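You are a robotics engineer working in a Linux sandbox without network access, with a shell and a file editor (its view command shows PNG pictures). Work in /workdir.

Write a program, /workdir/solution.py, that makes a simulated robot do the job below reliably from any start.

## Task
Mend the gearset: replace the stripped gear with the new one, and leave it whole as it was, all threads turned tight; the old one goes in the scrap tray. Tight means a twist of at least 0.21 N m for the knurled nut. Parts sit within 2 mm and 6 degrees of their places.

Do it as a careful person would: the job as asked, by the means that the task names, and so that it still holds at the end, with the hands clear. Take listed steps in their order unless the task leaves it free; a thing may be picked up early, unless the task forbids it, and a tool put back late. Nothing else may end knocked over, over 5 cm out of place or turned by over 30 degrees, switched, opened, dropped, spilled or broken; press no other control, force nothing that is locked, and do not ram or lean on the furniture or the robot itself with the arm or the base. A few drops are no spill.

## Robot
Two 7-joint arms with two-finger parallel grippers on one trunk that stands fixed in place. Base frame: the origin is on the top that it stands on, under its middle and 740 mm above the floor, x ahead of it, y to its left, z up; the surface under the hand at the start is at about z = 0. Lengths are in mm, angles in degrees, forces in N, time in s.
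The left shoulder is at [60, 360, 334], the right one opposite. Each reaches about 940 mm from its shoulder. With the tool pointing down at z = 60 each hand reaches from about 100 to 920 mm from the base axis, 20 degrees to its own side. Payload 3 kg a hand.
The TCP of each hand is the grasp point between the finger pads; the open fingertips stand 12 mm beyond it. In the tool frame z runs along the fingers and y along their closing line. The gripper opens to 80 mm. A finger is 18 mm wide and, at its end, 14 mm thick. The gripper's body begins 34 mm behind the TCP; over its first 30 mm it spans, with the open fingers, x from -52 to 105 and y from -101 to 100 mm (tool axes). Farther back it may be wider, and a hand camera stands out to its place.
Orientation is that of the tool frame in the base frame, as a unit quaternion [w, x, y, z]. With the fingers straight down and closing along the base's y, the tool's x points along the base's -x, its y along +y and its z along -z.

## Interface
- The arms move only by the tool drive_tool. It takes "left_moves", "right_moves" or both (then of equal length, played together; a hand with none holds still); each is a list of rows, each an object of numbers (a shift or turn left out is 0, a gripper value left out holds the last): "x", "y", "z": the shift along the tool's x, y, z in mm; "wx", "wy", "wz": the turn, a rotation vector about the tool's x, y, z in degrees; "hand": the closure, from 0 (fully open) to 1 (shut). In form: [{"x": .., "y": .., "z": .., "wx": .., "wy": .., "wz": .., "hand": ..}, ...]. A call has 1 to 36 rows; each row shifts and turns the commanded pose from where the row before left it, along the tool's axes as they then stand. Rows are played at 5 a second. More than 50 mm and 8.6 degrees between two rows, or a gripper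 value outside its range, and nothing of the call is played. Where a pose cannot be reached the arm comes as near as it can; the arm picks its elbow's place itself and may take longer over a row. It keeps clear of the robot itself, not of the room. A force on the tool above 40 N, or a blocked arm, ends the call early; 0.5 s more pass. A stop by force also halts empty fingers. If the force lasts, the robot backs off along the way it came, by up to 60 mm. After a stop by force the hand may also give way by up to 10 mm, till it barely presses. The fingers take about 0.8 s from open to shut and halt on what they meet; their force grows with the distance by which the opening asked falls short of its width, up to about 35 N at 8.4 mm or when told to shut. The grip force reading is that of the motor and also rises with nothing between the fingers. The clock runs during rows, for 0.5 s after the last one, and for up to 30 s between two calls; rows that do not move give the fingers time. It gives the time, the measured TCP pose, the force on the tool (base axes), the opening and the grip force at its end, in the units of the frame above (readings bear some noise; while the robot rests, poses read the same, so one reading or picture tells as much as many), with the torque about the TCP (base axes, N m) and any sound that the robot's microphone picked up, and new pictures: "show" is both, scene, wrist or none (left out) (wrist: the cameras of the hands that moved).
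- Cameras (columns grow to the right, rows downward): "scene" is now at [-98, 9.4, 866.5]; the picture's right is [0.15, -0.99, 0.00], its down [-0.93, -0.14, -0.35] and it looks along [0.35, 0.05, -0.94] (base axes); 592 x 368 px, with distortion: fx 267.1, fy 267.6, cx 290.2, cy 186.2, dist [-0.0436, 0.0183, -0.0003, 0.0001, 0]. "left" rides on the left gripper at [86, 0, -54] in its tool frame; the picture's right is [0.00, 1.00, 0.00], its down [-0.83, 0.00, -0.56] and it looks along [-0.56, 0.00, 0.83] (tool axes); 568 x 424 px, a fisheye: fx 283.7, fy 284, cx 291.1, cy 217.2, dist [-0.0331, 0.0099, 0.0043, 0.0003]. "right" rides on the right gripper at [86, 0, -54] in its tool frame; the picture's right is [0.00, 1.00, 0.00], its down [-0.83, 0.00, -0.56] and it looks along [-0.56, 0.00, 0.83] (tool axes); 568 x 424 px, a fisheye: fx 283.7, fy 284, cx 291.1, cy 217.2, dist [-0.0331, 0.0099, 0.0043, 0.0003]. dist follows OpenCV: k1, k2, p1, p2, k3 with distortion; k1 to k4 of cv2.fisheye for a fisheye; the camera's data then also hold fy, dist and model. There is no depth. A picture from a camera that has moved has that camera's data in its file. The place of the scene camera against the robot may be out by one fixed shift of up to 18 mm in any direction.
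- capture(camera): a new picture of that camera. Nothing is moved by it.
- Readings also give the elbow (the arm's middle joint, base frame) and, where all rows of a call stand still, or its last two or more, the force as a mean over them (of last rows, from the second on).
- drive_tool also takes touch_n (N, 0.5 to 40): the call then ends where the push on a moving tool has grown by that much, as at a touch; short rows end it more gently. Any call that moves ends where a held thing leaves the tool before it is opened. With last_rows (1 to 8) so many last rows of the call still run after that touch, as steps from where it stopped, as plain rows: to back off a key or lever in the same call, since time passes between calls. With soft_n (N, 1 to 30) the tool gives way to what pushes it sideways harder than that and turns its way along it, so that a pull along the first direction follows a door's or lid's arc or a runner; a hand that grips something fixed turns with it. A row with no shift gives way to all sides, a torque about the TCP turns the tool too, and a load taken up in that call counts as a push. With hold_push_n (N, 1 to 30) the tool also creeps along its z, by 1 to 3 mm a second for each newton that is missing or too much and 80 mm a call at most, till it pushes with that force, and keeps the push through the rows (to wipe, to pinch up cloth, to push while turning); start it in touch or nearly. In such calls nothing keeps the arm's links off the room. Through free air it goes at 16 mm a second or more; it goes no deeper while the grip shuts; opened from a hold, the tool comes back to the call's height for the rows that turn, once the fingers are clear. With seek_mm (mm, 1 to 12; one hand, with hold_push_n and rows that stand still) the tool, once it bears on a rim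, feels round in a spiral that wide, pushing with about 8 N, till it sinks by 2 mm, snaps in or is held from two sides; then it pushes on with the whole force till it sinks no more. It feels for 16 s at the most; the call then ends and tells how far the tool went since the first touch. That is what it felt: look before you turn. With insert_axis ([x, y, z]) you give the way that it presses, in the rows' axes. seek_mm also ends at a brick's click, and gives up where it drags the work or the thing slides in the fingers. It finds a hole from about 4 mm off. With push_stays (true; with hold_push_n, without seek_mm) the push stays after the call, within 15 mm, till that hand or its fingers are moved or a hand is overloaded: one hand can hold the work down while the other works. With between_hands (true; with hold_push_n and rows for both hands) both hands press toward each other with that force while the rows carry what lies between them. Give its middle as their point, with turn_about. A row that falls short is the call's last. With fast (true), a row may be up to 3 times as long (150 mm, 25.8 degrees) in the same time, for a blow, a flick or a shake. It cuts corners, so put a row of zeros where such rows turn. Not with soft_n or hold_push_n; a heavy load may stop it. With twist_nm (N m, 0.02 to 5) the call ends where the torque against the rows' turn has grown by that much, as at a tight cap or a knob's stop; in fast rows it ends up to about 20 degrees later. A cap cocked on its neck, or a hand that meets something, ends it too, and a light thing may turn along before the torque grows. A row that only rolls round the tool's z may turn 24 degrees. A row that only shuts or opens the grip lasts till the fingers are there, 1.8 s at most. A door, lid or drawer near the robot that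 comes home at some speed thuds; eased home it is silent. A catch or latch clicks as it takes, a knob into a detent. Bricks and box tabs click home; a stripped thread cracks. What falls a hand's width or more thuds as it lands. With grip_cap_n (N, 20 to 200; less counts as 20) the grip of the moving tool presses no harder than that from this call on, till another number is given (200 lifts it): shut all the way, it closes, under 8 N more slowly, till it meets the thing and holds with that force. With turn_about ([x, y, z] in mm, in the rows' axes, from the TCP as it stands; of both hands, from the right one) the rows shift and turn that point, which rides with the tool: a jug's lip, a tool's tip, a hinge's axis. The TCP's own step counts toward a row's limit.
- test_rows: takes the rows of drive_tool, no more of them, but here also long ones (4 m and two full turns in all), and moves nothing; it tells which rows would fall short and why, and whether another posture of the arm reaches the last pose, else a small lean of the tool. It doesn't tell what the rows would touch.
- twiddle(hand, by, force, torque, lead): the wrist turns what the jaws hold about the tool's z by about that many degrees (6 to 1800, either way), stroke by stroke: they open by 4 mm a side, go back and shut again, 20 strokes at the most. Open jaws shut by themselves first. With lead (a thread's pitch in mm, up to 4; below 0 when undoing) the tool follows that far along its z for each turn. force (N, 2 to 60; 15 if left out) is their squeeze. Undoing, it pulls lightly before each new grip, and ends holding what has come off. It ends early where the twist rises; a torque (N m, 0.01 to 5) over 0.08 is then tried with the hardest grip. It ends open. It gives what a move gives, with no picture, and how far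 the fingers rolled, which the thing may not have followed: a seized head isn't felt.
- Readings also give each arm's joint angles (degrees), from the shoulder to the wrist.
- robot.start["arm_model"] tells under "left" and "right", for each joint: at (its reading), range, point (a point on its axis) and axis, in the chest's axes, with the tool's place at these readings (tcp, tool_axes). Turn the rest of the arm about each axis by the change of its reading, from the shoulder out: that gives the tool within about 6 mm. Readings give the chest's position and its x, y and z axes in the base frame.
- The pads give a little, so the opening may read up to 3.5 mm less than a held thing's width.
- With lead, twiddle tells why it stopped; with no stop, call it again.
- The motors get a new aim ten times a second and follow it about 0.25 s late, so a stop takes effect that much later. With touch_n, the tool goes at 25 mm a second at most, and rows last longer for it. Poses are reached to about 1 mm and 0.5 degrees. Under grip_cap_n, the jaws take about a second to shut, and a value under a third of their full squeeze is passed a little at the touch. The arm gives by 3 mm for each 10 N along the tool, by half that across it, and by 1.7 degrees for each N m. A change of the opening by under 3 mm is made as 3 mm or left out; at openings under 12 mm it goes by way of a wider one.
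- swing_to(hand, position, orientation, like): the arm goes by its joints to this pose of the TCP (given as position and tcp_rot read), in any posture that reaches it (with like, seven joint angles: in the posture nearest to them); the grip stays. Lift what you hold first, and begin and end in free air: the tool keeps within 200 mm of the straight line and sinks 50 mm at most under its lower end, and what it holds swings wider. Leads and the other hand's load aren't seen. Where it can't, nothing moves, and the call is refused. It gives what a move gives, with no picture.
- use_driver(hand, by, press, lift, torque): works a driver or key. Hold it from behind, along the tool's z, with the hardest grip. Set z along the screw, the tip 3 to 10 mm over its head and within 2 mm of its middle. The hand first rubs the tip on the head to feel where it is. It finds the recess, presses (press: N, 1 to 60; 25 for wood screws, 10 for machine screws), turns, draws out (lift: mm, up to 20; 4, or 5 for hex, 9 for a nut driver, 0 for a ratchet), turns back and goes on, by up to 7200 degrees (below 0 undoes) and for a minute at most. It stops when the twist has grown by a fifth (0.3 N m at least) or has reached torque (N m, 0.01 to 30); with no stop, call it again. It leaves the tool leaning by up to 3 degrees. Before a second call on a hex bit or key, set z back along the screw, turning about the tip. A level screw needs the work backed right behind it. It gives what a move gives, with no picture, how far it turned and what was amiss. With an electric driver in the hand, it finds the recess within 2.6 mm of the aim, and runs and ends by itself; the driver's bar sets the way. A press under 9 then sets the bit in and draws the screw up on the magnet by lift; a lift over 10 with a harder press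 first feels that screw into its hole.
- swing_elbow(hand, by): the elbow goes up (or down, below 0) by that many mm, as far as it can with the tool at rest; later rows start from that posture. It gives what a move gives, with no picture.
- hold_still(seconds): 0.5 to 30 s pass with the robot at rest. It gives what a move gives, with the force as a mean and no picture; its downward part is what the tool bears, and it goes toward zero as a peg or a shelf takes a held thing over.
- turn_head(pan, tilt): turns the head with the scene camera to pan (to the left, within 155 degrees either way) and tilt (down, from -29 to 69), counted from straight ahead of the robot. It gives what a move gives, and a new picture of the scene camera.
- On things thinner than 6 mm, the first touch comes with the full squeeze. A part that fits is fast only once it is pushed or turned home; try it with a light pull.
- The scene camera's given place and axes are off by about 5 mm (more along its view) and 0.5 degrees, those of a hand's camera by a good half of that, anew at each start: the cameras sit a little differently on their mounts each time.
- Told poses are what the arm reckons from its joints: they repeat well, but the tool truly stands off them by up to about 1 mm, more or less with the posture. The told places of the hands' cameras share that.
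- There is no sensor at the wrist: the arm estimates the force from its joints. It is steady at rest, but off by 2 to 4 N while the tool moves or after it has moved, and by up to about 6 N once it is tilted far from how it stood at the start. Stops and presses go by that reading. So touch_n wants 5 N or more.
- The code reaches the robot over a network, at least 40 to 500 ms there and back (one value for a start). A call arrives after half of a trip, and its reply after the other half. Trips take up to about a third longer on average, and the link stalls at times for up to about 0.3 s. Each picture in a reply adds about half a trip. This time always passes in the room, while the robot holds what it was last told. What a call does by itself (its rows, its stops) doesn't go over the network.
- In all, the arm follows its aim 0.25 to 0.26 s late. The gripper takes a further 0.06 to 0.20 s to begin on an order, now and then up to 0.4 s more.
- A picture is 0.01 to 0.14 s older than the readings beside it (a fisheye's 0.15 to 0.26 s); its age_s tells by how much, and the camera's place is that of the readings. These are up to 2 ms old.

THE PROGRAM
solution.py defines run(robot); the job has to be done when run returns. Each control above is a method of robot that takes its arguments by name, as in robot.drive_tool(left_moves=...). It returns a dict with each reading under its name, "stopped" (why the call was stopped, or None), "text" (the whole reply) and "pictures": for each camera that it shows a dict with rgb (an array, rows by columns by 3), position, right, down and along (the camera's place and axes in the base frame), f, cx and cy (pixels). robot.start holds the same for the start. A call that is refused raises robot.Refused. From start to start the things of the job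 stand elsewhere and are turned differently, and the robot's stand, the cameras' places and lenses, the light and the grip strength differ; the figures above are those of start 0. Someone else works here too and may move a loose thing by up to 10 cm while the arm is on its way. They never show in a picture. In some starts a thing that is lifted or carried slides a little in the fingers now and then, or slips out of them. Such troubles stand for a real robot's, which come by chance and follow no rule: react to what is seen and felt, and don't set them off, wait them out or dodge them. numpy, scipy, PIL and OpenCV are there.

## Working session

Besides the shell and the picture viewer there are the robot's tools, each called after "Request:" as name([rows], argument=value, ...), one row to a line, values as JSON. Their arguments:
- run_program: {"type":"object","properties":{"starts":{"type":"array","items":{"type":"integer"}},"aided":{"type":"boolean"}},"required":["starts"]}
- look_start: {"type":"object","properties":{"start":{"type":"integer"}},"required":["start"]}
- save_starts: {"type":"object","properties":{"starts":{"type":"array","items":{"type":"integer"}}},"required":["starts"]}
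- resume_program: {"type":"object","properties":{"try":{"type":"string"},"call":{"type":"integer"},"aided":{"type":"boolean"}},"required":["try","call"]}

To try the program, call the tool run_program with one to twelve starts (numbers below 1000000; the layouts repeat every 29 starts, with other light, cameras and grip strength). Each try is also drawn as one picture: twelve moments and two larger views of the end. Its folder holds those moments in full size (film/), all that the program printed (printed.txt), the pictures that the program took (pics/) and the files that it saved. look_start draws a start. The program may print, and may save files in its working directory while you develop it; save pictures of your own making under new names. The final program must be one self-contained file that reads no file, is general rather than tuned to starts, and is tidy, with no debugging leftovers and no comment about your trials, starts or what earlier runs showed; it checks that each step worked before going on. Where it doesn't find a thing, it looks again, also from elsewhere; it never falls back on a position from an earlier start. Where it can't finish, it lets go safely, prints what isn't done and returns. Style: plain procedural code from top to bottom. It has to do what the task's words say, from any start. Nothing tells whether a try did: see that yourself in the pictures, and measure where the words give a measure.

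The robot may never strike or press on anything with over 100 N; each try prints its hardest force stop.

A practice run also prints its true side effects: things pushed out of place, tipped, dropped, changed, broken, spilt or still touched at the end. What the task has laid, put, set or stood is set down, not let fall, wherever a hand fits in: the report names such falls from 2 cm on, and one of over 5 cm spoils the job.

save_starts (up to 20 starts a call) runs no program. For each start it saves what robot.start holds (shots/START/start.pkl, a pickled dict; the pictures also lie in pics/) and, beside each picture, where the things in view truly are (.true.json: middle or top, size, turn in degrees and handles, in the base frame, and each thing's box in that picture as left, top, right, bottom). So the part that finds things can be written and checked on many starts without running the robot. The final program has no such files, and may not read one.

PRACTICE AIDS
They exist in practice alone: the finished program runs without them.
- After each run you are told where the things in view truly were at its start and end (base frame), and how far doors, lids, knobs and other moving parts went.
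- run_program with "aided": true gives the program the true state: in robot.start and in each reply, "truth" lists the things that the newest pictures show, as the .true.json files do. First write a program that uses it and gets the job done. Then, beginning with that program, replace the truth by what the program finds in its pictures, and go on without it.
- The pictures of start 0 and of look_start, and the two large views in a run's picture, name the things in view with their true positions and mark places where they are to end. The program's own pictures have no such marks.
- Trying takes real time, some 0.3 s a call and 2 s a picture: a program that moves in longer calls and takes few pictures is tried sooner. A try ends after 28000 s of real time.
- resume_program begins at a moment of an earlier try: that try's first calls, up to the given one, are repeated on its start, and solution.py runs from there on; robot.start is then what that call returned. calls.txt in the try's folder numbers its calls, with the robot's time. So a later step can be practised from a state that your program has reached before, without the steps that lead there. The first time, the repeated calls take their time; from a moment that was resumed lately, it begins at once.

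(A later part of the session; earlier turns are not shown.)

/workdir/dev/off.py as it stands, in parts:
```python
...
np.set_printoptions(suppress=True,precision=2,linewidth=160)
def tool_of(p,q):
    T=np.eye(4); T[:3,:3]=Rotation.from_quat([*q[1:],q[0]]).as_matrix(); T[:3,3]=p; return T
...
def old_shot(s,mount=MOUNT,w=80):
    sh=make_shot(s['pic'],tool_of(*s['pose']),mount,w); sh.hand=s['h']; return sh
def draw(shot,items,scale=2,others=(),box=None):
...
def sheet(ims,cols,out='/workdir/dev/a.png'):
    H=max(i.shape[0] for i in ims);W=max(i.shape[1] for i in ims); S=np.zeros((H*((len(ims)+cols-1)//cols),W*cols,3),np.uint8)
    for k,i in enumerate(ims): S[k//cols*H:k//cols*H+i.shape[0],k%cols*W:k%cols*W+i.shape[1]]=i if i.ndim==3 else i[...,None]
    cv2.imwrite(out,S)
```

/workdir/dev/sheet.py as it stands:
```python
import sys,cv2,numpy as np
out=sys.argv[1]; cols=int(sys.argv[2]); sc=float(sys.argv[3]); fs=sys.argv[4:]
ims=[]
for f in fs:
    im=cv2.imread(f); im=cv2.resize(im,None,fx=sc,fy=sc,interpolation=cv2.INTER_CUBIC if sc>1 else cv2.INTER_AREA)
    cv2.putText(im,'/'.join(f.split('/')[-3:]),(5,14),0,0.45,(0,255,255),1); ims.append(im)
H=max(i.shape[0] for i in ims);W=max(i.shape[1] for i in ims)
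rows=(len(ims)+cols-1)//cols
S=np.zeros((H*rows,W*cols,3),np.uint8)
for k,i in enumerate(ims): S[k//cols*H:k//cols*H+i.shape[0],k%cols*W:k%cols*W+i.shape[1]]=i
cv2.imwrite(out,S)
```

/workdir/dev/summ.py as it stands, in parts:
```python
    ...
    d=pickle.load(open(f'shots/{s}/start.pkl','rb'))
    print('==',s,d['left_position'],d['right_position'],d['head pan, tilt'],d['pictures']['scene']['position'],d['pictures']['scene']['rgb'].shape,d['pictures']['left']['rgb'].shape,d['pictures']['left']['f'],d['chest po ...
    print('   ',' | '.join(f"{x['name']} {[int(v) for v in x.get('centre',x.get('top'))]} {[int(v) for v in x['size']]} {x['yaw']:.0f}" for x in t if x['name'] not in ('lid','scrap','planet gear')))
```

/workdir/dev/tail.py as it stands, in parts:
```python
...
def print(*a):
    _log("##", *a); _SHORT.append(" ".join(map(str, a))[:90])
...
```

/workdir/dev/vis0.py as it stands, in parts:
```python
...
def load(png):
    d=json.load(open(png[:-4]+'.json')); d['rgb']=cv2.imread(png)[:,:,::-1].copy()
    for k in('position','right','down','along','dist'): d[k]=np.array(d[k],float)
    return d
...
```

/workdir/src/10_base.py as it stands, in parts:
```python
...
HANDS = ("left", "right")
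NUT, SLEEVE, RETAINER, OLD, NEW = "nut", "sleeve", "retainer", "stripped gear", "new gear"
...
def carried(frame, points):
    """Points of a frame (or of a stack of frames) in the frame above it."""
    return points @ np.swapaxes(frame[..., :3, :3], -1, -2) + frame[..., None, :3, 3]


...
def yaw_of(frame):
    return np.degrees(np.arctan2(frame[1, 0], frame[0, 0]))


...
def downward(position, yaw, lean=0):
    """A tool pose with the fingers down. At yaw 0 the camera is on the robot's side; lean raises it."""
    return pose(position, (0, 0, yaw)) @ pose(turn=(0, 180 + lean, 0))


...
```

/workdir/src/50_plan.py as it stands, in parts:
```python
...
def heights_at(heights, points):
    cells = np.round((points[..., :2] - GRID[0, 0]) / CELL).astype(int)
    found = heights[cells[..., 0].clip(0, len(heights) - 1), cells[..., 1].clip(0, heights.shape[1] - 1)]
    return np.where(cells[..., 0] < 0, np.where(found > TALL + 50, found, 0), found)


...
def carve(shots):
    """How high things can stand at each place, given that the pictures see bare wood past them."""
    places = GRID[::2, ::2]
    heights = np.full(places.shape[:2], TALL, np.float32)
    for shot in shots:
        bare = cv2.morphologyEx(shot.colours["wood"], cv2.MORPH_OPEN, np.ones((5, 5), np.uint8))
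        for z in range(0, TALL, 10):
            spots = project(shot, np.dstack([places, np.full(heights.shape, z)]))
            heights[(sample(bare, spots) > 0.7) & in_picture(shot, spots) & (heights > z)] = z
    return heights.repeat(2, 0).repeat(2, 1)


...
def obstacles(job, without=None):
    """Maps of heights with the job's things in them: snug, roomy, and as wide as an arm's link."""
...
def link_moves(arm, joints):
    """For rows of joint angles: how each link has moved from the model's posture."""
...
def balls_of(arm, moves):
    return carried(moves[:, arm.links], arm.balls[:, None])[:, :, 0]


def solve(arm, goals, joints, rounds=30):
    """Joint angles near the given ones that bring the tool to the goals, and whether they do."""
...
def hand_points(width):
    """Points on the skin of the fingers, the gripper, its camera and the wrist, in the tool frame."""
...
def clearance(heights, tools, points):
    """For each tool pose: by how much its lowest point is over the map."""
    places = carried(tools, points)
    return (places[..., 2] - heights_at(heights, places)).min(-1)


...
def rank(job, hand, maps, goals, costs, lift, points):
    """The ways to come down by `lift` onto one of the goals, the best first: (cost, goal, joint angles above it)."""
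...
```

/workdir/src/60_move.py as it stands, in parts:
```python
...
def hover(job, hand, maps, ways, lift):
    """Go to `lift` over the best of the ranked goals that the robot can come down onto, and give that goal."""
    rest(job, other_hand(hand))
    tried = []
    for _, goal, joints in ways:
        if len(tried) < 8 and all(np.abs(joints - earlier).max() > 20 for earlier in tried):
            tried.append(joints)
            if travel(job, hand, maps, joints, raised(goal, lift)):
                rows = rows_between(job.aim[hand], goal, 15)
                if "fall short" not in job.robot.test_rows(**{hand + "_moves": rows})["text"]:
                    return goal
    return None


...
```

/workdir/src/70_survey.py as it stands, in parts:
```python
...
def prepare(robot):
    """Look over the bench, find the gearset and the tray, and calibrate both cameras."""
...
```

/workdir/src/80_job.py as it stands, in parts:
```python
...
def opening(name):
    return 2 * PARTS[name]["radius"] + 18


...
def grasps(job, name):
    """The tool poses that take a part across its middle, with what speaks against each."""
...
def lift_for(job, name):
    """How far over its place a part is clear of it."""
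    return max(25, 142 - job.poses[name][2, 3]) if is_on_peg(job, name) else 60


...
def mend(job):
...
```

```bash
cd /workdir; cut -c1-200 runs/011_start19/log.txt | sed -n 60,400p | grep -v "drive . t=.*show" | awk 'NR>0' | sed -E 's/ j=\[[^]]*\]//' | head -170
```

```text
48 drive l t=140 p=[245.6, -39.6, 126.6] w=50.8 F=[1.0, 1.0, 2.0]  
49 twidd l t=204 p=[245.9, -39.5, 129.8] w=50.8 F=[2.0, 0.0, 1.0] {'by': -1800, 'lead': np.float64(-1.75), 'force': 30} 
50 drive l t=205 p=[245.8, -39.8, 129.8] w=50.8 F=[2.0, 0.0, 1.0]  
51 twidd l t=268 p=[245.5, -40.0, 131.6] w=50.8 F=[2.0, 3.0, -1.0] {'by': -1800, 'lead': np.float64(-1.75), 'force': 30} 
52 drive l t=269 p=[245.6, -40.0, 131.6] w=50.8 F=[2.0, 3.0, -1.0]  
53 twidd l t=341 p=[246.9, -39.2, 136.6] w=50.5 F=[1.0, 1.0, 2.0] {'by': -1800, 'lead': np.float64(-1.75), 'force': 30} 
54 drive l t=342 p=[245.6, -39.2, 136.5] w=50.5 F=[1.0, 2.0, 2.0]  
55 twidd l t=365 p=[245.4, -39.7, 136.3] w=31.6 F=[2.0, -0.0, 3.0] {'by': -1800, 'lead': np.float64(-1.75), 'force': 30} the force on the tool passed its limit at 40 N (
56 drive l t=366 p=[245.4, -39.7, 136.3] w=31.6 F=[2.0, -1.0, 3.0]  
57 twidd l t=420 p=[245.5, -40.8, 140.4] w=31.6 F=[-0.0, 3.0, 1.0] {'by': -1800, 'lead': np.float64(-1.75), 'force': 30} the force on the tool passed its limit at 40 N 
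58 drive l t=421 p=[245.4, -40.7, 140.4] w=31.3 F=[0.0, 0.0, 2.0]  
59 twidd l t=467 p=[245.5, -40.3, 147.9] w=31.9 F=[4.0, -1.0, -1.0] {'by': -1800, 'lead': np.float64(-1.75), 'force': 30} it has come off its thread and is still held
60 drive l t=468 p=[245.3, -40.0, 158.2] w=31.6 F=[3.0, -1.0, -0.0]  
   > rank left 12600->531 cost 37 at [260.0, -210.0, 13.0]
61 swing l t=470 p=[259.4, -209.7, 73.1] w=31.3 F=[2.0, 2.0, 2.0] like_off=1  
63 drive l t=472 p=[259.8, -210.2, 34.7] w=31.3 F=[1.0, 0.0, 1.0]  
64 drive l t=474 p=[259.5, -210.2, 20.4] w=31.3 F=[2.0, 0.0, 2.0] {'touch_n': 6} stopped in row 10 (left hand): the force on the tool changed by as much as was asked; th
65 drive l t=476 p=[259.5, -210.2, 20.3] w=51.1 F=[2.0, -0.0, 2.0]  
66 drive l t=477 p=[259.6, -209.9, 72.9] w=51.1 F=[1.0, 0.0, 1.0]  
   > best_fit nut m=0.49 [259.7, -210.0, -0.1] yaw 30.0 tilt 0.0 true ([258.0, -211.0, 7.0], -75.0, 0)
   > best_fit nut m=0.49 [259.8, -210.0, -0.1] yaw 0.0 tilt 0.0 true ([258.0, -211.0, 7.0], -75.0, 0)
   > rank left 48->128 cost 2 at [246.0, -40.0, 108.0]
   > rank right 48->0 
68 drive l t=480 p=[259.6, -210.1, 72.7] w=38.4 F=[1.0, 0.0, 1.0]  
69 swing l t=481 p=[258.8, -211.1, 156.4] w=38.4 F=[2.0, 0.0, 2.0] like_off=0  
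70 swing l t=483 p=[246.1, -39.8, 156.0] w=38.4 F=[1.0, 1.0, 2.0] like_off=1  
   > register [245.8, -39.7, 0.0] yaw -0.2 tilt 0.0 m=0.54
   > best_fit sleeve m=0.44 [245.9, -39.7, 94.9] yaw -0.2 tilt 0.1 true ([245.0, -40.0, 103.0], -90.0, 0)
73 drive l t=485 p=[245.6, -39.7, 155.7] w=38.4 F=[1.0, 2.0, 2.0]  
74 drive l t=486 p=[245.5, -39.6, 133.0] w=38.4 F=[2.0, 2.0, 1.0]  
75 drive l t=488 p=[245.7, -40.1, 108.3] w=38.4 F=[1.0, 1.0, 2.0] {'touch_n': 10} 
76 drive l t=489 p=[245.7, -40.0, 107.9] w=20.1 F=[-0.0, 1.0, 2.0]  
77 drive l t=490 p=[245.8, -39.7, 155.0] w=20.1 F=[-0.0, 2.0, 1.0]  
   > rank left 12600->517 cost 38 at [340.0, -190.0, 13.0]
78 swing l t=493 p=[339.9, -190.0, 72.9] w=20.1 F=[0.0, 2.0, 1.0] like_off=0  
80 drive l t=494 p=[339.7, -190.0, 35.0] w=20.1 F=[2.0, 1.0, 1.0]  
81 drive l t=497 p=[339.7, -190.2, 13.1] w=20.1 F=[2.0, 3.0, 4.0] {'touch_n': 6} stopped in row 13 (left hand): the force on the tool changed by as much as was asked; the
82 drive l t=498 p=[339.7, -190.2, 13.0] w=38.1 F=[2.0, 3.0, 3.0]  
83 drive l t=500 p=[339.6, -190.1, 73.3] w=38.1 F=[1.0, 1.0, -0.0]  
   > best_fit sleeve m=0.75 [340.4, -189.6, -0.2] yaw 0.3 tilt 0.0 true ([339.0, -191.0, 8.0], -89.0, 0)
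   > best_fit sleeve m=0.75 [340.4, -189.6, -0.2] yaw 0.0 tilt 0.0 true ([339.0, -191.0, 8.0], -89.0, 0)
   > rank left 12->30 cost 3 at [246.0, -40.0, 97.0]
   > rank right 12->0 
85 drive l t=503 p=[339.6, -190.1, 73.0] w=45.0 F=[1.0, 1.0, -0.0]  
86 swing l t=505 p=[246.0, -39.5, 158.9] w=45.0 F=[1.0, 1.0, 1.0] like_off=0  
   > register [245.8, -39.9, -0.1] yaw -0.3 tilt 0.1 m=0.62
   > best_fit retainer m=0.62 [245.8, -39.8, 79.9] yaw -0.6 tilt 0.3 true ([236.0, -40.0, 87.0], -90.0, 0)
89 drive l t=508 p=[246.1, -39.7, 158.8] w=45.0 F=[1.0, 2.0, 1.0]  
90 drive l t=509 p=[245.9, -39.7, 122.1] w=45.0 F=[1.0, 0.0, 2.0]  
91 drive l t=510 p=[246.0, -40.1, 97.2] w=45.0 F=[3.0, 1.0, 2.0] {'touch_n': 10} 
92 drive l t=512 p=[246.0, -40.0, 97.1] w=27.3 F=[3.0, 1.0, 2.0]  
93 drive l t=514 p=[246.2, -39.5, 158.8] w=27.3 F=[1.0, 1.0, -1.0]  
   > rank left 12600->449 cost 39 at [180.0, -190.0, 17.0]
94 swing l t=517 p=[180.0, -190.1, 159.1] w=27.3 F=[0.0, 2.0, -1.0] like_off=2  
95 swing l t=518 p=[180.3, -190.2, 77.9] w=27.3 F=[2.0, 2.0, 1.0] like_off=3  
97 drive l t=519 p=[180.3, -190.2, 39.1] w=27.3 F=[0.0, 2.0, 0.0]  
98 drive l t=522 p=[179.8, -190.5, 17.5] w=27.3 F=[-2.0, 2.0, 2.0] {'touch_n': 6} stopped in row 13 (left hand): the force on the tool changed by as much as was asked; t
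99 drive l t=523 p=[179.8, -190.5, 17.4] w=45.3 F=[-2.0, 2.0, 2.0]  
100 drive l t=525 p=[179.9, -190.0, 77.3] w=45.3 F=[0.0, 2.0, 1.0]  
   > best_fit retainer m=0.67 [180.1, -190.5, 0.0] yaw -59.3 tilt 0.0 true ([174.0, -182.0, 8.0], -149.0, 0)
   > best_fit retainer m=0.67 [180.1, -190.5, 0.0] yaw 60.7 tilt 0.0 true ([174.0, -182.0, 8.0], -149.0, 0)
   > rank left 48->33 cost 33 at [210.0, -40.0, 78.0]
   > rank right 48->0 
102 drive l t=528 p=[180.0, -190.1, 77.0] w=70.1 F=[0.0, 2.0, 1.0]  
103 swing l t=529 p=[180.1, -189.7, 156.0] w=70.1 F=[0.0, 1.0, 1.0] like_off=1  
104 swing l t=531 p=[210.1, -39.5, 156.0] w=70.1 F=[1.0, 2.0, 2.0] like_off=1  
   > register [246.0, -40.3, -0.1] yaw -0.3 tilt 0.0 m=0.60
   > best_fit stripped gear m=0.42 [210.1, -40.1, 64.4] yaw -0.3 tilt 0.3 true ([209.0, -40.0, 72.0], -90.0, 0)
107 drive l t=533 p=[210.0, -39.6, 154.6] w=70.1 F=[-0.0, 2.0, 2.0]  
108 drive l t=534 p=[210.3, -40.4, 102.7] w=70.1 F=[2.0, 3.0, 2.0]  
109 drive l t=536 p=[210.3, -40.3, 80.7] w=70.1 F=[2.0, 1.0, 2.0] {'touch_n': 10} stopped in row 5 (left hand): the force on the tool changed by as much as was asked; the
110 drive l t=538 p=[210.9, -39.9, 154.9] w=70.1 F=[0.0, 1.0, 0.0]  
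## Setback: the hand met something on its way down to the stripped gear
   > rank left 48->33 cost 31 at [210.0, -40.0, 78.0]
   > rank right 48->0 
111 drive l t=540 p=[210.8, -40.0, 154.8] w=70.1 F=[0.0, 1.0, 0.0]  
112 swing l t=541 p=[209.9, -40.2, 155.6] w=70.1 F=[1.0, 1.0, 0.0] like_off=2  
   > register [245.9, -40.0, -0.3] yaw -0.3 tilt 0.1 m=0.62
   > best_fit stripped gear m=0.43 [209.9, -39.7, 64.7] yaw -0.3 tilt 0.1 true ([209.0, -40.0, 72.0], -90.0, 0)
115 drive l t=543 p=[209.9, -40.2, 155.7] w=70.1 F=[1.0, 2.0, 0.0]  
116 drive l t=545 p=[210.2, -40.0, 103.1] w=70.1 F=[2.0, 2.0, 1.0]  
117 drive l t=547 p=[209.9, -40.2, 80.6] w=70.1 F=[-0.0, 2.0, 1.0] {'touch_n': 10} stopped in row 5 (left hand): the force on the tool changed by as much as was asked; t
118 drive l t=549 p=[210.0, -39.4, 156.2] w=70.1 F=[-0.0, 0.0, -1.0]  
## Setback: the hand met something on its way down to the stripped gear
   > rank left 48->33 cost 29 at [210.0, -40.0, 78.0]
   > rank right 48->0 
119 drive l t=550 p=[210.0, -39.5, 155.9] w=70.1 F=[-0.0, 1.0, -1.0]  
120 swing l t=551 p=[210.0, -39.5, 156.0] w=70.1 F=[-0.0, 0.0, -1.0] like_off=3  
   > register [246.1, -40.1, -0.3] yaw -0.3 tilt 0.1 m=0.61
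   > best_fit stripped gear m=0.40 [210.0, -39.8, 65.0] yaw -0.3 tilt 0.1 true ([209.0, -40.0, 72.0], -90.0, 0)
123 drive l t=553 p=[210.0, -39.5, 156.0] w=70.1 F=[-0.0, 0.0, -1.0]  
124 drive l t=554 p=[210.2, -40.0, 103.3] w=70.1 F=[3.0, 1.0, 1.0]  
125 drive l t=556 p=[210.4, -39.7, 80.5] w=70.1 F=[2.0, 0.0, 0.0] {'touch_n': 10} stopped in row 5 (left hand): the force on the tool changed by as much as was asked; th
126 drive l t=559 p=[209.7, -39.6, 155.2] w=70.1 F=[0.0, 0.0, -1.0]  
## Setback: the hand met something on its way down to the stripped gear
   > rank left 48->33 cost 29 at [210.0, -40.0, 79.0]
   > rank right 48->0 
127 drive l t=560 p=[209.7, -39.6, 155.4] w=70.1 F=[0.0, 0.0, -1.0]  
128 swing l t=561 p=[209.7, -39.6, 155.4] w=70.1 F=[0.0, 0.0, -1.0] like_off=4  
   > register [245.9, -40.0, -0.4] yaw -0.3 tilt 0.1 m=0.61
   > best_fit stripped gear m=0.42 [209.8, -39.7, 64.7] yaw -0.3 tilt 0.1 true ([209.0, -40.0, 72.0], -90.0, 0)
131 drive l t=563 p=[209.7, -39.6, 155.3] w=70.1 F=[0.0, 0.0, -1.0]  
132 drive l t=565 p=[209.8, -39.4, 103.4] w=70.1 F=[2.0, 0.0, 1.0]  
133 drive l t=566 p=[209.9, -40.1, 80.4] w=70.1 F=[1.0, 2.0, 6.0] {'touch_n': 10} 
134 drive l t=568 p=[209.9, -40.0, 80.4] w=50.8 F=[1.0, 3.0, 6.0]  
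135 drive l t=570 p=[209.7, -39.5, 155.7] w=50.8 F=[2.0, 0.0, -1.0]  
   > rank left 1512->294 cost 28 at [286.0, 180.0, 25.0]
136 swing l t=574 p=[286.2, 179.7, 154.8] w=50.8 F=[2.0, 0.0, 1.0] like_off=1  
137 swing l t=575 p=[286.7, 180.0, 95.2] w=50.8 F=[2.0, -0.0, 1.0] like_off=1  
   > best_fit tray m=0.29 [285.7, 185.4, -2.5] yaw 71.9 tilt 0.0 true ([283.0, 183.0, 14.0], -110.0, 0)
140 drive l t=578 p=[285.9, 180.1, 46.5] w=50.8 F=[1.0, 1.0, 2.0]  
141 drive l t=581 p=[286.6, 180.0, 26.9] w=50.8 F=[1.0, 1.0, 3.0] {'touch_n': 6} stopped in row 12 (left hand): the force on the tool changed by as much as was asked; th
142 drive l t=582 p=[286.6, 180.0, 26.8] w=69.8 F=[0.0, 1.0, 2.0]  
143 drive l t=584 p=[285.7, 180.2, 94.5] w=69.8 F=[2.0, -1.0, 1.0]  
   > best_fit stripped gear m=0.49 [285.0, 181.7, -0.1] yaw -61.1 tilt 0.0 true ([284.0, 182.0, 11.0], -150.0, 0)
   > best_fit stripped gear m=0.49 [285.1, 181.6, -0.2] yaw 0.0 tilt 0.0 true ([284.0, 182.0, 11.0], -150.0, 0)
   > rank left 336->0 
   > rank right 336->0 
## Not done: no hand gets at the new gear
```

```bash
cd /workdir; cat > dev/replay.py <<'EOF'
exec(open('/workdir/dev/off.py').read())
class End(Exception): pass
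class Replay:
    class Refused(Exception): pass
    def __init__(self,d,stop=None):
        rec=pickle.load(open(f'/workdir/runs/{d}/rec.pkl','rb')); self.start=rec['start']; self.calls=rec['calls']; self.n=0; self.stop=stop
    def reply(self,n):
        name,k,r=self.calls[n-1]; r=dict(r)
        r['pictures']={c:dict(p,rgb=cv2.imdecode(p['rgb'],1)) for c,p in (r.get('pictures') or {}).items()}
        return r
    def __getattr__(self,name):
        def call(**k):
            if self.n>=len(self.calls) or self.n==self.stop: raise End('end')
            nm,kk,r=self.calls[self.n]; self.n+=1
            if nm!=name: raise End(f'diverged at {self.n}: {nm} vs {name}')
            if isinstance(r,tuple): raise self.Refused(*r)
            return self.reply(self.n)
        return call
def replay(d,stop=None):
    R=Replay(d,stop); job=prepare(R)
    try: mend(job)
    except (End,GiveUp) as e: print('replay:',e,R.n)
    return job
def hmap(h,sc=1.5):
    im=cv2.applyColorMap((np.sqrt(np.clip(h,0,400)/400)*255).astype(np.uint8),cv2.COLORMAP_TURBO)[::-1,::-1]
    return cv2.resize(im,None,fx=sc,fy=sc,interpolation=cv2.INTER_NEAREST)
EOF
cat > dev/t1.py <<'EOF'
exec(open('/workdir/dev/replay.py').read())
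ims=[]
for d in ('011_start0','011_start19'):
    job=replay(d); ims.append(hmap(obstacles(job).snug))
sheet(ims,1)
EOF
python dev/t1.py
```

```text
Traceback (most recent call last):
  File "/workdir/dev/t1.py", line 4, in <module>
    job=replay(d); ims.append(hmap(obstacles(job).snug))
  File "<string>", line 20, in replay
  File "/workdir/src/70_survey.py", line 59, in prepare
    job.aim = {hand: tool_of(job, hand) for hand in HANDS}
                     ~~~~~~~^^^^^^^^^^^
  File "<string>", line 5, in tool_of
  File "scipy/spatial/transform/_rotation.pyx", line 1012, in scipy.spatial.transform._rotation.Rotation.from_quat
  File "scipy/spatial/transform/_rotation.pyx", line 846, in scipy.spatial.transform._rotation.Rotation.__init__
ValueError: could not convert string to float: 'e'
```

```bash
cd /workdir; sed -i 's/def tool_of(p,q)/def tool_pq(p,q)/; s/tool_of(\*s/tool_pq(*s/' dev/off.py; python dev/t1.py; python - <<'EOF'
import pickle
r=pickle.load(open('/workdir/runs/011_start19/rec.pkl','rb'))['calls']
for n in (47,49,51,53,55,57,59):
    nm,k,a=r[n-1]; print(n,[l for l in a['text'].split('\n') if not l.startswith(('left_','right_','chest','head','truth'))][:6], a['left_moment'],[t for t in a.get('truth') or [] if 'nut' in t['name']])
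EOF
grep -n "twiddle" -r runs/00[89]*/calls.txt runs/010*/calls.txt | cut -c1-220 | head -30
```

```text
replay: the gearset could not be seen from close by 30
Setback: the hand met something on its way down to the stripped gear
Setback: the hand met something on its way down to the stripped gear
Setback: the hand met something on its way down to the stripped gear
replay: no hand gets at the new gear 144
47 ['time_s: 139.2', 'fingers rolled: -750.0', 'strokes: 5'] [-0.07, 0.27, 0.05] [{'name': 'knurled nut', 'centre': [245.0, -40.0, 121.0], 'size': [33.0, 33.0, 13.0], 'yaw': -61.0, 'tilt': 0, 'foot_top_z': [114.0, 127.0]}]
49 ['time_s: 204.5', 'fingers rolled: -720.0', 'strokes: 5'] [0.03, 0.45, 0.21] [{'name': 'knurled nut', 'centre': [245.0, -40.0, 124.0], 'size': [33.0, 33.0, 13.0], 'yaw': -61.0, 'tilt': 0, 'foot_top_z': [118.0, 131.0]}]
51 ['time_s: 268.4', 'fingers rolled: -720.0', 'strokes: 5'] [-0.26, 0.36, 0.01] [{'name': 'knurled nut', 'centre': [245.0, -40.0, 128.0], 'size': [33.0, 33.0, 13.0], 'yaw': -61.0, 'tilt': 0, 'foot_top_z': [121.0, 134.0]}]
53 ['time_s: 340.9', 'fingers rolled: -721.0', 'strokes: 6'] [-0.03, 0.05, 0.03] [{'name': 'knurled nut', 'centre': [245.0, -40.0, 128.0], 'size': [33.0, 33.0, 13.0], 'yaw': -59.0, 'tilt': 0, 'foot_top_z': [121.0, 134.0]}]
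55 ['time_s: 364.8', 'stops so far: 1, the hardest at 40 N', 'stopped: the force on the tool passed its limit at 40 N (the readings are from after the stop); the commanded pose is now the measured one', 'fingers rolled: -60.0', 'strokes: 3'] [0.03, 0.3, -0.03] [{'name': 'knurled nut', 'centre': [245.0, -40.0, 128.0], 'size': [33.0, 33.0, 13.0], 'yaw': -59.0, 'tilt': 0, 'foot_top_z': [121.0, 134.0]}]
57 ['time_s: 420.2', 'stops so far: 2, the hardest at 40 N', 'stopped: the force on the tool passed its limit at 40 N (the readings are from after the stop); the commanded pose is now the measured one', 'fingers rolled: -489.0', 'strokes: 6'] [-0.12, 0.16, 0.02] [{'name': 'knurled nut', 'centre': [245.0, -40.0, 128.0], 'size': [33.0, 33.0, 13.0], 'yaw': -60.0, 'tilt': 0, 'foot_top_z': [121.0, 134.0]}]
59 ['time_s: 466.9', 'stops so far: 2, the hardest at 40 N', 'fingers rolled: -501.0', 'strokes: 5', 'stopped: it has come off its thread and is still held'] [0.13, 0.55, -0.03] [{'name': 'knurled nut', 'centre': [245.0, -40.0, 134.0], 'size': [33.0, 33.0, 13.0], 'yaw': -61.0, 'tilt': 1, 'foot_top_z': [127.0, 141.0]}]
runs/008_start11/calls.txt:6:6 77.6 s twiddle
runs/008_start11/calls.txt:7:7 141.0 s twiddle
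runs/008_start11/calls.txt:8:8 201.4 s twiddle
runs/008_start19/calls.txt:6:6 76.4 s twiddle
runs/008_start19/calls.txt:7:7 141.1 s twiddle
runs/008_start19/calls.txt:8:8 204.5 s twiddle
runs/008_start19/calls.txt:9:9 277.6 s twiddle
runs/008_start48/calls.txt:6:6 75.8 s twiddle
runs/008_start48/calls.txt:7:7 139.0 s twiddle
runs/008_start48/calls.txt:8:8 202.7 s twiddle
runs/008_start48/calls.txt:9:9 266.8 s twiddle
runs/008_start77/calls.txt:6:6 76.7 s twiddle
runs/008_start77/calls.txt:7:7 140.0 s twiddle
runs/008_start77/calls.txt:8:8 203.9 s twiddle
runs/008_start77/calls.txt:9:9 242.2 s twiddle
```

```bash
cd /workdir; for s in 11 19 48 77; do echo == $s; cut -c1-420 runs/008_start$s/printed.txt | head -12; done; ls runs/011_start19 runs/011_start19/film; grep -n "twiddle" dev/e*.py dev/lib.py | cut -c1-200
```

```text
== 11
DROP nut from [245. -40. 155.] to [ 235. -175.  155.] at [235.7, -163.5, 155.3] t=1.6 held 7.6 stopped in row 4 (left hand): the held thing left the tool; the commanded pose is now the measured one
== 19
DROP nut from [ 236. -175.   26.] to [ 236. -175.    6.] at [236.0, -174.5, 25.6] t=1.2 held 9.2 stopped in row 2 (left hand): the force on the tool changed by as much as was asked; the commanded pose now lies on the row's line, as far along as the tool got
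== 48
DROP nut from [ 236. -174.   26.] to [ 236. -174.    6.] at [236.1, -173.8, 25.0] t=1.3 held 8.3 stopped in row 3 (left hand): the force on the tool changed by as much as was asked; the commanded pose now lies on the row's line, as far along as the tool got
== 77
DROP nut from [ 234. -175.  154.] to [ 235. -175.   22.] at [235.2, -175.9, 27.6] t=2.3 held 7.0 stopped in row 6 (left hand): the force on the tool passed its limit at 40 N (the readings are from after the stop); the commanded pose is now the measured one
runs/011_start19:
calls.txt
film
film.png
log.txt
pics
printed.txt
rec.pkl
solution.py

runs/011_start19/film:
00_0s.png
01_13s.png
02_29s.png
03_48s.png
04_59s.png
05_71s.png
06_139s.png
07_268s.png
08_365s.png
09_493s.png
10_547s.png
11_585s.png
dev/e2.py:16:        r=robot.twiddle(hand=h,by=-360,lead=-1.5,force=30); S.last=r
dev/e6.py:52:        r=S.last=robot.twiddle(hand=h,by=-1800,lead=-1.75,force=30); print(brief(r,h)); extra(r)
dev/e6.py:83:        r=S.last=robot.twiddle(hand=h,by=1800,lead=1.75,force=30,torque=0.35); print(brief(r,h)); extra(r); snap(robot,h,'turned')
```

View /workdir/dev/a.png

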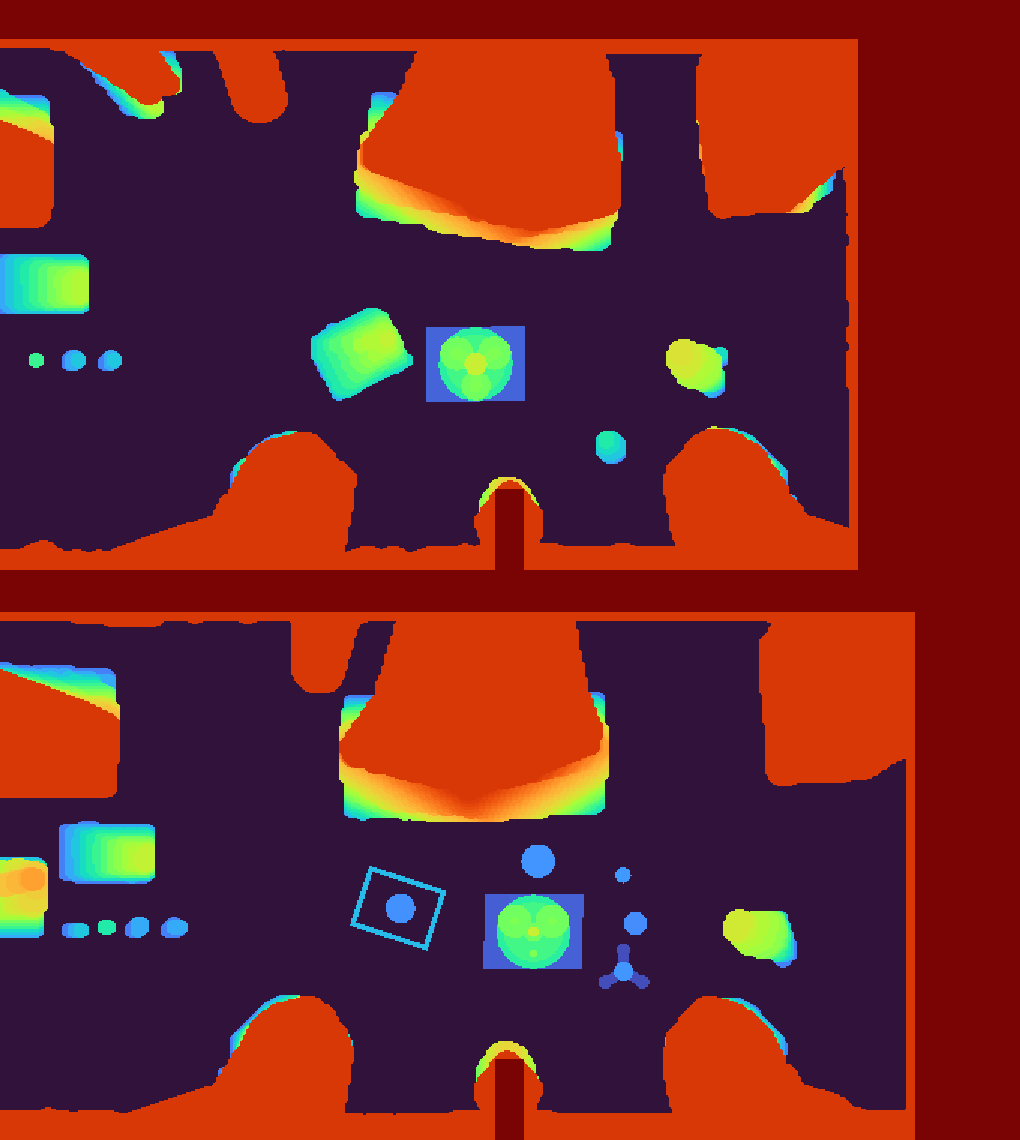

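```bash
cd /workdir; cat > dev/t1.py <<'EOF'
exec(open('/workdir/dev/replay.py').read())
R=Replay('011_start19')
for n in (109,117,125,133,134,141):
    a=R.reply(n); T=tool_pq(a['left_position'],a['left_tcp_rot']); print(n,yaw_of(T)+180,a['left_contact_force'],a['left_moment'])
ims=[]
for n in range(100,145):
    if R.calls[n-1][0]!='test_rows' and R.reply(n)['pictures']: ims.append(R.reply(n)['pictures']['left']['rgb'][:,:,::-1]); print(n)
sheet([ims[i] for i in (1,4,5,6)],2)
EOF
python dev/t1.py; sed -n 40,60p dev/e6.py | cut -c1-220
```

```text
109 344.71247122859813 [1.6, 1.1, 1.8] [-0.25, 0.33, 0.09]
117 14.70486950839944 [-0.3, 1.9, 1.0] [-0.06, 0.01, 0.04]
125 14.70474418244936 [2.4, 0.4, 0.4] [-0.02, 0.18, 0.26]
133 14.705201873569024 [0.8, 2.5, 5.9] [-0.17, -0.09, 0.28]
134 14.705201873569024 [0.8, 3.2, 5.7] [-0.04, 0.12, 0.15]
141 314.84182789294186 [0.6, 0.6, 2.7] [-0.02, 0.16, 0.25]
101
106
114
122
130
139
144
        exact(at(p,z+30),down(yaw)); snap(robot,h,'pre '+name)
        r=mv(robot,h,at(CMD[h][0],z),step=5,touch_n=10)
        if r['stopped']: _print('stop in pick',name,r[h+'_position'])
        grip(robot,h,0); S.t0=S.last['time_s']; snap(robot,h,'grip '+name)
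        carry(name,at(CMD[h][0],up),step=10); snap(robot,h,'held '+name)
    def release(w,up=155):
        grip(robot,h,w); mv(robot,h,at(CMD[h][0],up),step=20,still=1); snap(robot,h,'released')
    def put(name,p,yaw,w,z=22):
        carry(name,at(p,155),down(yaw)); carry(name,at(p,z),step=25); snap(robot,h,'held '+name); lower(name,z-16); release(w)
    spots={'knurled nut':c+(-10,-135,0),'spacer sleeve':c+(-70,-135,0),'retainer plate':c+(-60,-220,0)}
    mv(robot,h,at(c,200),down(-90)); exact(at(c,123),down(-90))
    for i in range(4):
        r=S.last=robot.twiddle(hand=h,by=-1800,lead=-1.75,force=30); print(brief(r,h)); extra(r)
        if 'come off' in r['text']: break
    sync(h); S.t0=S.last['time_s']
    carry('nut',at(CMD[h][0],155),step=10); snap(robot,h,'held nut')
    carry('nut',at(c,155),down(-90))
    put('nut',spots['knurled nut'],-90,50)
    pick('sleeve',c,108,-60,36); put('sleeve',spots['spacer sleeve'],-90,36)
    pick('retainer',c,97,-60,42); put('retainer',spots['retainer plate'],-120,42,z=26)
    pin=c+(-36,0,0)
```

View /workdir/runs/011_start19/film/10_547s.png

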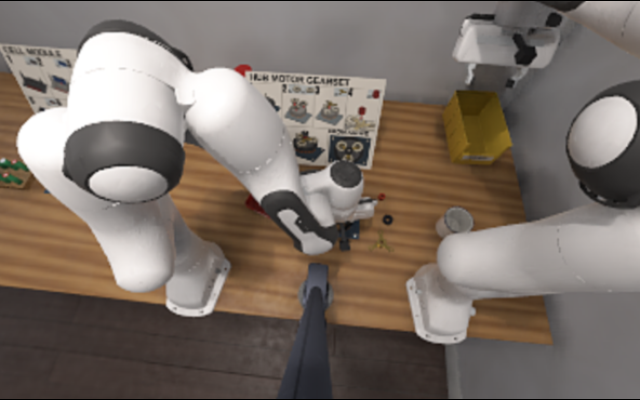

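```bash
cd /workdir; cat > dev/t1.py <<'EOF'
exec(open('/workdir/dev/replay.py').read())
job=replay('011_start19',101)
print(job.arms['left'].limits)
def explain(job,name,hand,only=None):
    maps, lift, points = obstacles(job, name), lift_for(job, name), hand_points(opening(name))
    goals, costs = grasps(job, name)
    for g,c in zip(goals,costs):
        if c>(only or 0): continue
        w=rank(job,hand,maps,[g],[c],lift,points)
        P=carried(g,points); k=np.argmin(P[:,2]-heights_at(maps.snug,P))
        print(round(yaw_of(g)+180),c,round(clearance(maps.snug,g,points),1),round(clearance(maps.roomy,g,points),1),points[k],[(round(x[0]),np.round(x[2])) for x in w[:1]])
explain(job,OLD,'left')
job=replay('011_start19')
print(job.poses.get(NEW))
explain(job,NEW,'left')
EOF
python dev/t1.py
```

```text
replay: end 101
[[-164.  164.]
 [ -99.   99.]
 [-164.  164.]
 [   6.  174.]
 [-164.  164.]
 [ -33.  179.]
 [-209.  119.]]
360 0.0 -1.6 -13.6 [-40.   0. -46.] []
15 0.0 3.3 -13.6 [  9. -35.  12.] [(23, array([ 69.,  -2.,  -0., 151.,   0.,  30.,  84.]))]
30 0.0 -12.7 -13.6 [ -9. -49.  12.] []
45 0.0 -12.7 -54.7 [  9. -49.  12.] []
60 0.0 -13.6 -59.6 [-19. -34. -34.] []
75 0.0 -59.6 -59.6 [ -9. -35.  12.] []
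90 0.0 -59.6 -59.6 [  0. -35.  12.] []
105 0.0 -59.6 -59.6 [  9. -35.  12.] []
120 0.0 -13.6 -59.6 [ 19. -34. -34.] []
135 0.0 -12.7 -54.7 [  9. -35.  12.] []
150 0.0 -12.6 -13.6 [  9. -42.  12.] []
165 0.0 3.3 -13.6 [ 9. 35. 12.] [(25, array([  69.,   -2.,   -0.,  151.,    0.,   30., -126.]))]
180 0.0 3.3 -13.6 [ 0. 35. 12.] [(24, array([  69.,   -2.,   -0.,  151.,    0.,   30., -111.]))]
195 0.0 3.3 -13.6 [-9. 35. 12.] [(24, array([ 69.,  -2.,  -0., 151.,   0.,  30., -96.]))]
210 0.0 -12.7 -13.6 [ 9. 49. 12.] []
225 0.0 -12.7 -54.7 [-9. 49. 12.] []
240 0.0 -13.6 -59.6 [ 19.  34. -34.] []
255 0.0 -59.6 -59.6 [ 9. 35. 12.] []
270 0.0 -59.6 -59.6 [ 0. 35. 12.] []
285 0.0 -59.6 -59.6 [-9. 35. 12.] []
300 0.0 -13.6 -59.6 [-19.  34. -34.] []
315 0.0 -12.7 -54.7 [-9. 35. 12.] []
330 0.0 -12.6 -13.6 [-9. 42. 12.] []
345 0.0 3.3 -13.6 [ -9. -35.  12.] [(22, array([ 69.,  -2.,  -0., 151.,   0.,  30.,  54.]))]
Setback: the hand met something on its way down to the stripped gear
Setback: the hand met something on its way down to the stripped gear
Setback: the hand met something on its way down to the stripped gear
replay: no hand gets at the new gear 144
[[  1.   0.   0. 364.]
 [  0.   1.   0. -48.]
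 [  0.   0.   1.   0.]
 [  0.   0.   0.   1.]]
8 0.0 -17.4 -44.2 [ 94. -15. -48.] []
22 0.0 -17.4 -23.6 [ 94.   0. -48.] []
38 0.0 -17.4 -32.5 [ 94.  15. -48.] []
52 0.0 -82.5 -92.5 [ -19. -102.  -34.] []
67 0.0 -112.5 -142.5 [ -19. -102.  -34.] []
82 0.0 -152.5 -172.5 [ -19. -102.  -34.] []
97 0.0 -172.5 -182.5 [ -19. -102.  -34.] []
112 0.0 -162.5 -192.5 [ -19. -102.  -34.] []
128 0.0 -172.5 -192.5 [   0. -102.  -34.] []
142 0.0 -162.5 -182.5 [  19. -102.  -34.] []
158 0.0 -96.5 -162.5 [  40. -100. -110.] []
172 0.0 -118.5 -138.5 [ 94. -15. -48.] []
187 0.0 -148.5 -168.5 [111. -15. -68.] []
202 0.0 -148.5 -168.5 [111.   0. -68.] []
218 0.0 -148.5 -168.5 [111.   0. -68.] []
232 0.0 -148.5 -158.5 [111.  15. -68.] []
248 0.0 -112.5 -142.5 [ 19. 102. -34.] []
262 0.0 -152.5 -172.5 [ 19. 102. -34.] []
278 0.0 -172.5 -182.5 [ 19. 102. -34.] []
292 0.0 -162.5 -192.5 [  0. 102. -34.] []
308 0.0 -172.5 -192.5 [-19. 102. -34.] []
322 0.0 -162.5 -182.5 [-19. 102. -34.] []
338 0.0 -96.5 -162.5 [ -40.  100. -110.] []
352 0.0 -17.4 -44.2 [ 94. -15. -48.] []
```

```bash
cd /workdir; cat > dev/t1.py <<'EOF'
exec(open('/workdir/dev/replay.py').read())
job=replay('011_start19')
maps=obstacles(job,NEW); points=hand_points(70)
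print(heights_at(maps.snug,np.array([(x,-45) for x in range(390,560,10)])))
print(heights_at(maps.wide,np.array([(x,-45) for x in range(390,560,10)])))
for hand in HANDS:
 for lean in (10,20,30):
  for yaw in (7.5,-7.5,22.5):
    g=downward((364,-48,15),yaw,lean); arm=job.arms[hand]
    P=carried(g,points); k=np.argmin(P[:,2]-heights_at(maps.snug,P))
    j,ok=solve(arm,g[None],np.array([[50.,10,0,130,0,50,50]]),60)
    b=balls_of(arm,link_moves(arm,j))
    print(hand,lean,yaw,round(clearance(maps.snug,g,points),1),points[k],ok,j.round(),(b[0,3:,2]-55-heights_at(maps.wide,b[0,3:])).round())
EOF
python dev/t1.py
```

```text
Setback: the hand met something on its way down to the stripped gear
Setback: the hand met something on its way down to the stripped gear
Setback: the hand met something on its way down to the stripped gear
replay: no hand gets at the new gear 144
[  0.   0.   0.   0.   0. 150. 160. 180. 200. 220. 230. 300. 300. 300. 300. 300. 300.]
[170. 190. 210. 220. 240. 300. 300. 300. 300. 300. 300. 300. 300. 300. 300. 300. 300.]
left 10 7.5 -0.3 [ 94. -15. -48.] [ True] [[ 47.  31.   5. 129.  14.  26.  46.]] [484. 479. 382. 282.  94. 165.  -8. -62.]
left 10 -7.5 -103.6 [ -40.  100. -110.] [ True] [[ 47.  31.   5. 128.   9.  28.  36.]] [482. 478. 381. 282.  95. 168.   2. -52.]
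left 10 22.5 -0.3 [ 94.   0. -48.] [ True] [[ 47.  31.   5. 130.  19.  23.  57.]] [485. 480. 382. 281.  92. 162. -18. -62.]
left 20 7.5 -103.0 [ -40.  100. -155.] [ True] [[ 44.  33.   6. 124.  23.  36.  37.]] [ 477.  471.  378.  281.  123.  -39. -129. -110.]
left 20 -7.5 -155.3 [ -40.  100. -110.] [ True] [[ 45.  34.   6. 122.  16.  41.  29.]] [ 473.  467.  376.  281.  124.  -55.  -69. -100.]
left 20 22.5 -96.1 [-53. -15. -82.] [ True] [[ 43.  32.   8. 127.  30.  31.  45.]] [ 481.  474.  379.  281.  105.  167. -129. -120.]
left 30 7.5 -160.8 [ -40.  100. -155.] [ True] [[ 41.  36.   6. 119.  28.  48.  31.]] [ 465.  459.  369.  275.    6. -112. -145. -201.]
left 30 -7.5 -189.7 [ -40.  100. -110.] [ True] [[ 43.  37.   5. 115.  20.  53.  25.]] [ 457.  452.  364.  274.   27. -108. -145. -191.]
left 30 22.5 -130.5 [-53.   0. -82.] [ True] [[ 39.  34.   8. 123.  37.  41.  37.]] [ 473.  465.  373.  277.  185.  -86. -145. -201.]
right 10 7.5 -0.3 [ 94. -15. -48.] [ True] [[ 41.  25.   4. 141.  12.  22.  26.]] [517. 517. 410. 240. 170.  95.  -8. -62.]
right 10 -7.5 -103.6 [ -40.  100. -110.] [ True] [[ 41.  25.   4. 142.  18.  20.  35.]] [517. 518. 410. 240. 157.  95.   2. -52.]
right 10 22.5 -0.3 [ 94.   0. -48.] [ True] [[ 42.  25.   3. 141.   6.  24.  16.]] [517. 516. 410. 240. 172.  95. -18. -62.]
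right 20 7.5 -103.0 [ -40.  100. -155.] [ True] [[ 40.  27.   3. 135.  18.  35.  20.]] [ 510.  509.  409.  240.  179.  124. -129. -110.]
right 20 -7.5 -155.3 [ -40.  100. -110.] [ True] [[ 39.  26.   4. 137.  26.  32.  26.]] [ 512.  512.  410.  240.  176.  124.  -69. -100.]
right 20 22.5 -96.1 [-53. -15. -82.] [ True] [[ 42.  27.   2. 134.  10.  38.  12.]] [ 508.  507.  408.  240.  181.  124. -129. -120.]
right 30 7.5 -160.8 [ -40.  100. -155.] [ True] [[ 39.  30.   2. 129.  20.  49.  16.]] [ 497.  496.  396.  297.   27.   16. -145. -201.]
right 30 -7.5 -189.7 [ -40.  100. -110.] [ True] [[ 37.  29.   3. 131.  29.  45.  22.]] [ 501.  501.  399.  298.   74.   27. -145. -191.]
right 30 22.5 -130.5 [-53.   0. -82.] [ True] [[ 41.  31.   1. 127.  12.  51.  10.]] [ 493.  492.  394.  233.   -1.  186. -145. -201.]
```

```bash
cd /workdir; ls runs; ls dev; for d in runs/00[1-6]*; do echo $d $(ls $d/pics 2>/dev/null | wc -l); done; cat dev/e4.py | head -40 | cut -c1-200
```

```text
003_start3
004_start3
005_start3
006_start3
007_start0
007_start10
007_start12
007_start13
007_start15
007_start17
007_start18
007_start2
007_start21
007_start24
007_start4
007_start7
008_start11
008_start19
008_start48
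008_start77
009_start19
010_start19
011_start0
011_start19
a.png
b.png
cal.pkl
crop.py
e1.py
e2.py
e3.py
e4.py
e5.py
e6.py
e7.py
e8.py
lay.py
lib.py
m1.py
m2.py
off.py
pr.py
replay.py
sheet.py
sheet0.png
sheet1.png
sheet2.png
sheet3.png
summ.py
t1.py
tail.py
trk.py
vis0.py
runs/003_start3 28
runs/004_start3 36
runs/005_start3 44
runs/006_start3 6
def run(robot):
    S.last=robot.start
    mv(robot,'right',[450,-380,380],down(0))
    mv(robot,'left',[300,0,250],down(0))
    def long(p0,R0,p1,R1):
        d=R0.T@(np.array(p1)-p0); return d
    first=True
    for h,sg in(('left',-1),('right',1)):
        if h=='right':
            mv(robot,'left',[450,380,380],down(0)); mv(robot,'right',[300,0,250],down(0))
        for xy in [(39,-87),(80,-72),(45,-207),(113,-166),(120,-52),(217,-360),(159,10),(159,-40),(159,-140),(159,60),(195,10),(110,130),(100,60),(232,286),(130,200)]:
            out=[]
            for yaw in (-30,0,30,60,90,120,150,180,210,240):
                p0,R0=CMD[h]
                rows=[dict(wz=-sg*yaw/2.)]*2
                R=down(sg*yaw); d=R.T@np.array([xy[0]-p0[0],xy[1]-p0[1],0])
                rows+=[dict(x=d[0],y=d[1]),dict(z=250-(13 if xy[0] not in (159,195) else 78))]
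                r=robot.test_rows(**{h+'_moves':rows})
                if first or (xy==(39,-87) and yaw in(0,90)): print(r); first=False
                out.append((yaw,r['text'][:60]))
            print(h,xy,' '.join(f"{y}:{'ok' if 'short' not in t else 'NO'}" for y,t in out)); ALL.append((h,xy,out))
    pickle.dump(ALL,open('all.pkl','wb'))
ALL=[]
```

```bash
cd /workdir; cat dev/e5.py | cut -c1-200; ls runs/006_start3/pics; python dev/sheet.py dev/a.png 2 1.0 runs/006_start3/pics/*.png
```

```text
def run(robot):
    S.last=robot.start
    c=np.array(truth(robot.start,'knurled nut')[0]['centre'])
    mv2(robot,([470,200,400],down(0,30)),([470,-200,400],down(0,30)),show='wrist')
    mv2(robot,([290,170,380],down(0,30)),([290,-170,380],down(0,30)),show='wrist')
    mv2(robot,([480,360,400],down(0)),([480,-360,400],down(0)),show='scene')
    h,sg=('left',-1) if c[1]<0 else ('right',1)
    for p,yaw,t in (((0,0,330),0,0),((0,0,200),0,0),((0,0,200),90,0),((0,0,200),180,0),((0,0,150),180,0),((0,0,150),90,0),((0,0,150),0,0),((20,0,190),0,25)):
        mv(robot,h,np.array(p)+[c[0],c[1],0],down(sg*yaw,t),still=1)
        if p[2]<300: snap(robot,h,'cal')
    pickle.dump(dict(shots=SHOTS,start=robot.start),open('shots.pkl','wb'))
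000_left.json
000_left.png
000_right.json
000_right.png
000_scene.json
000_scene.png
```

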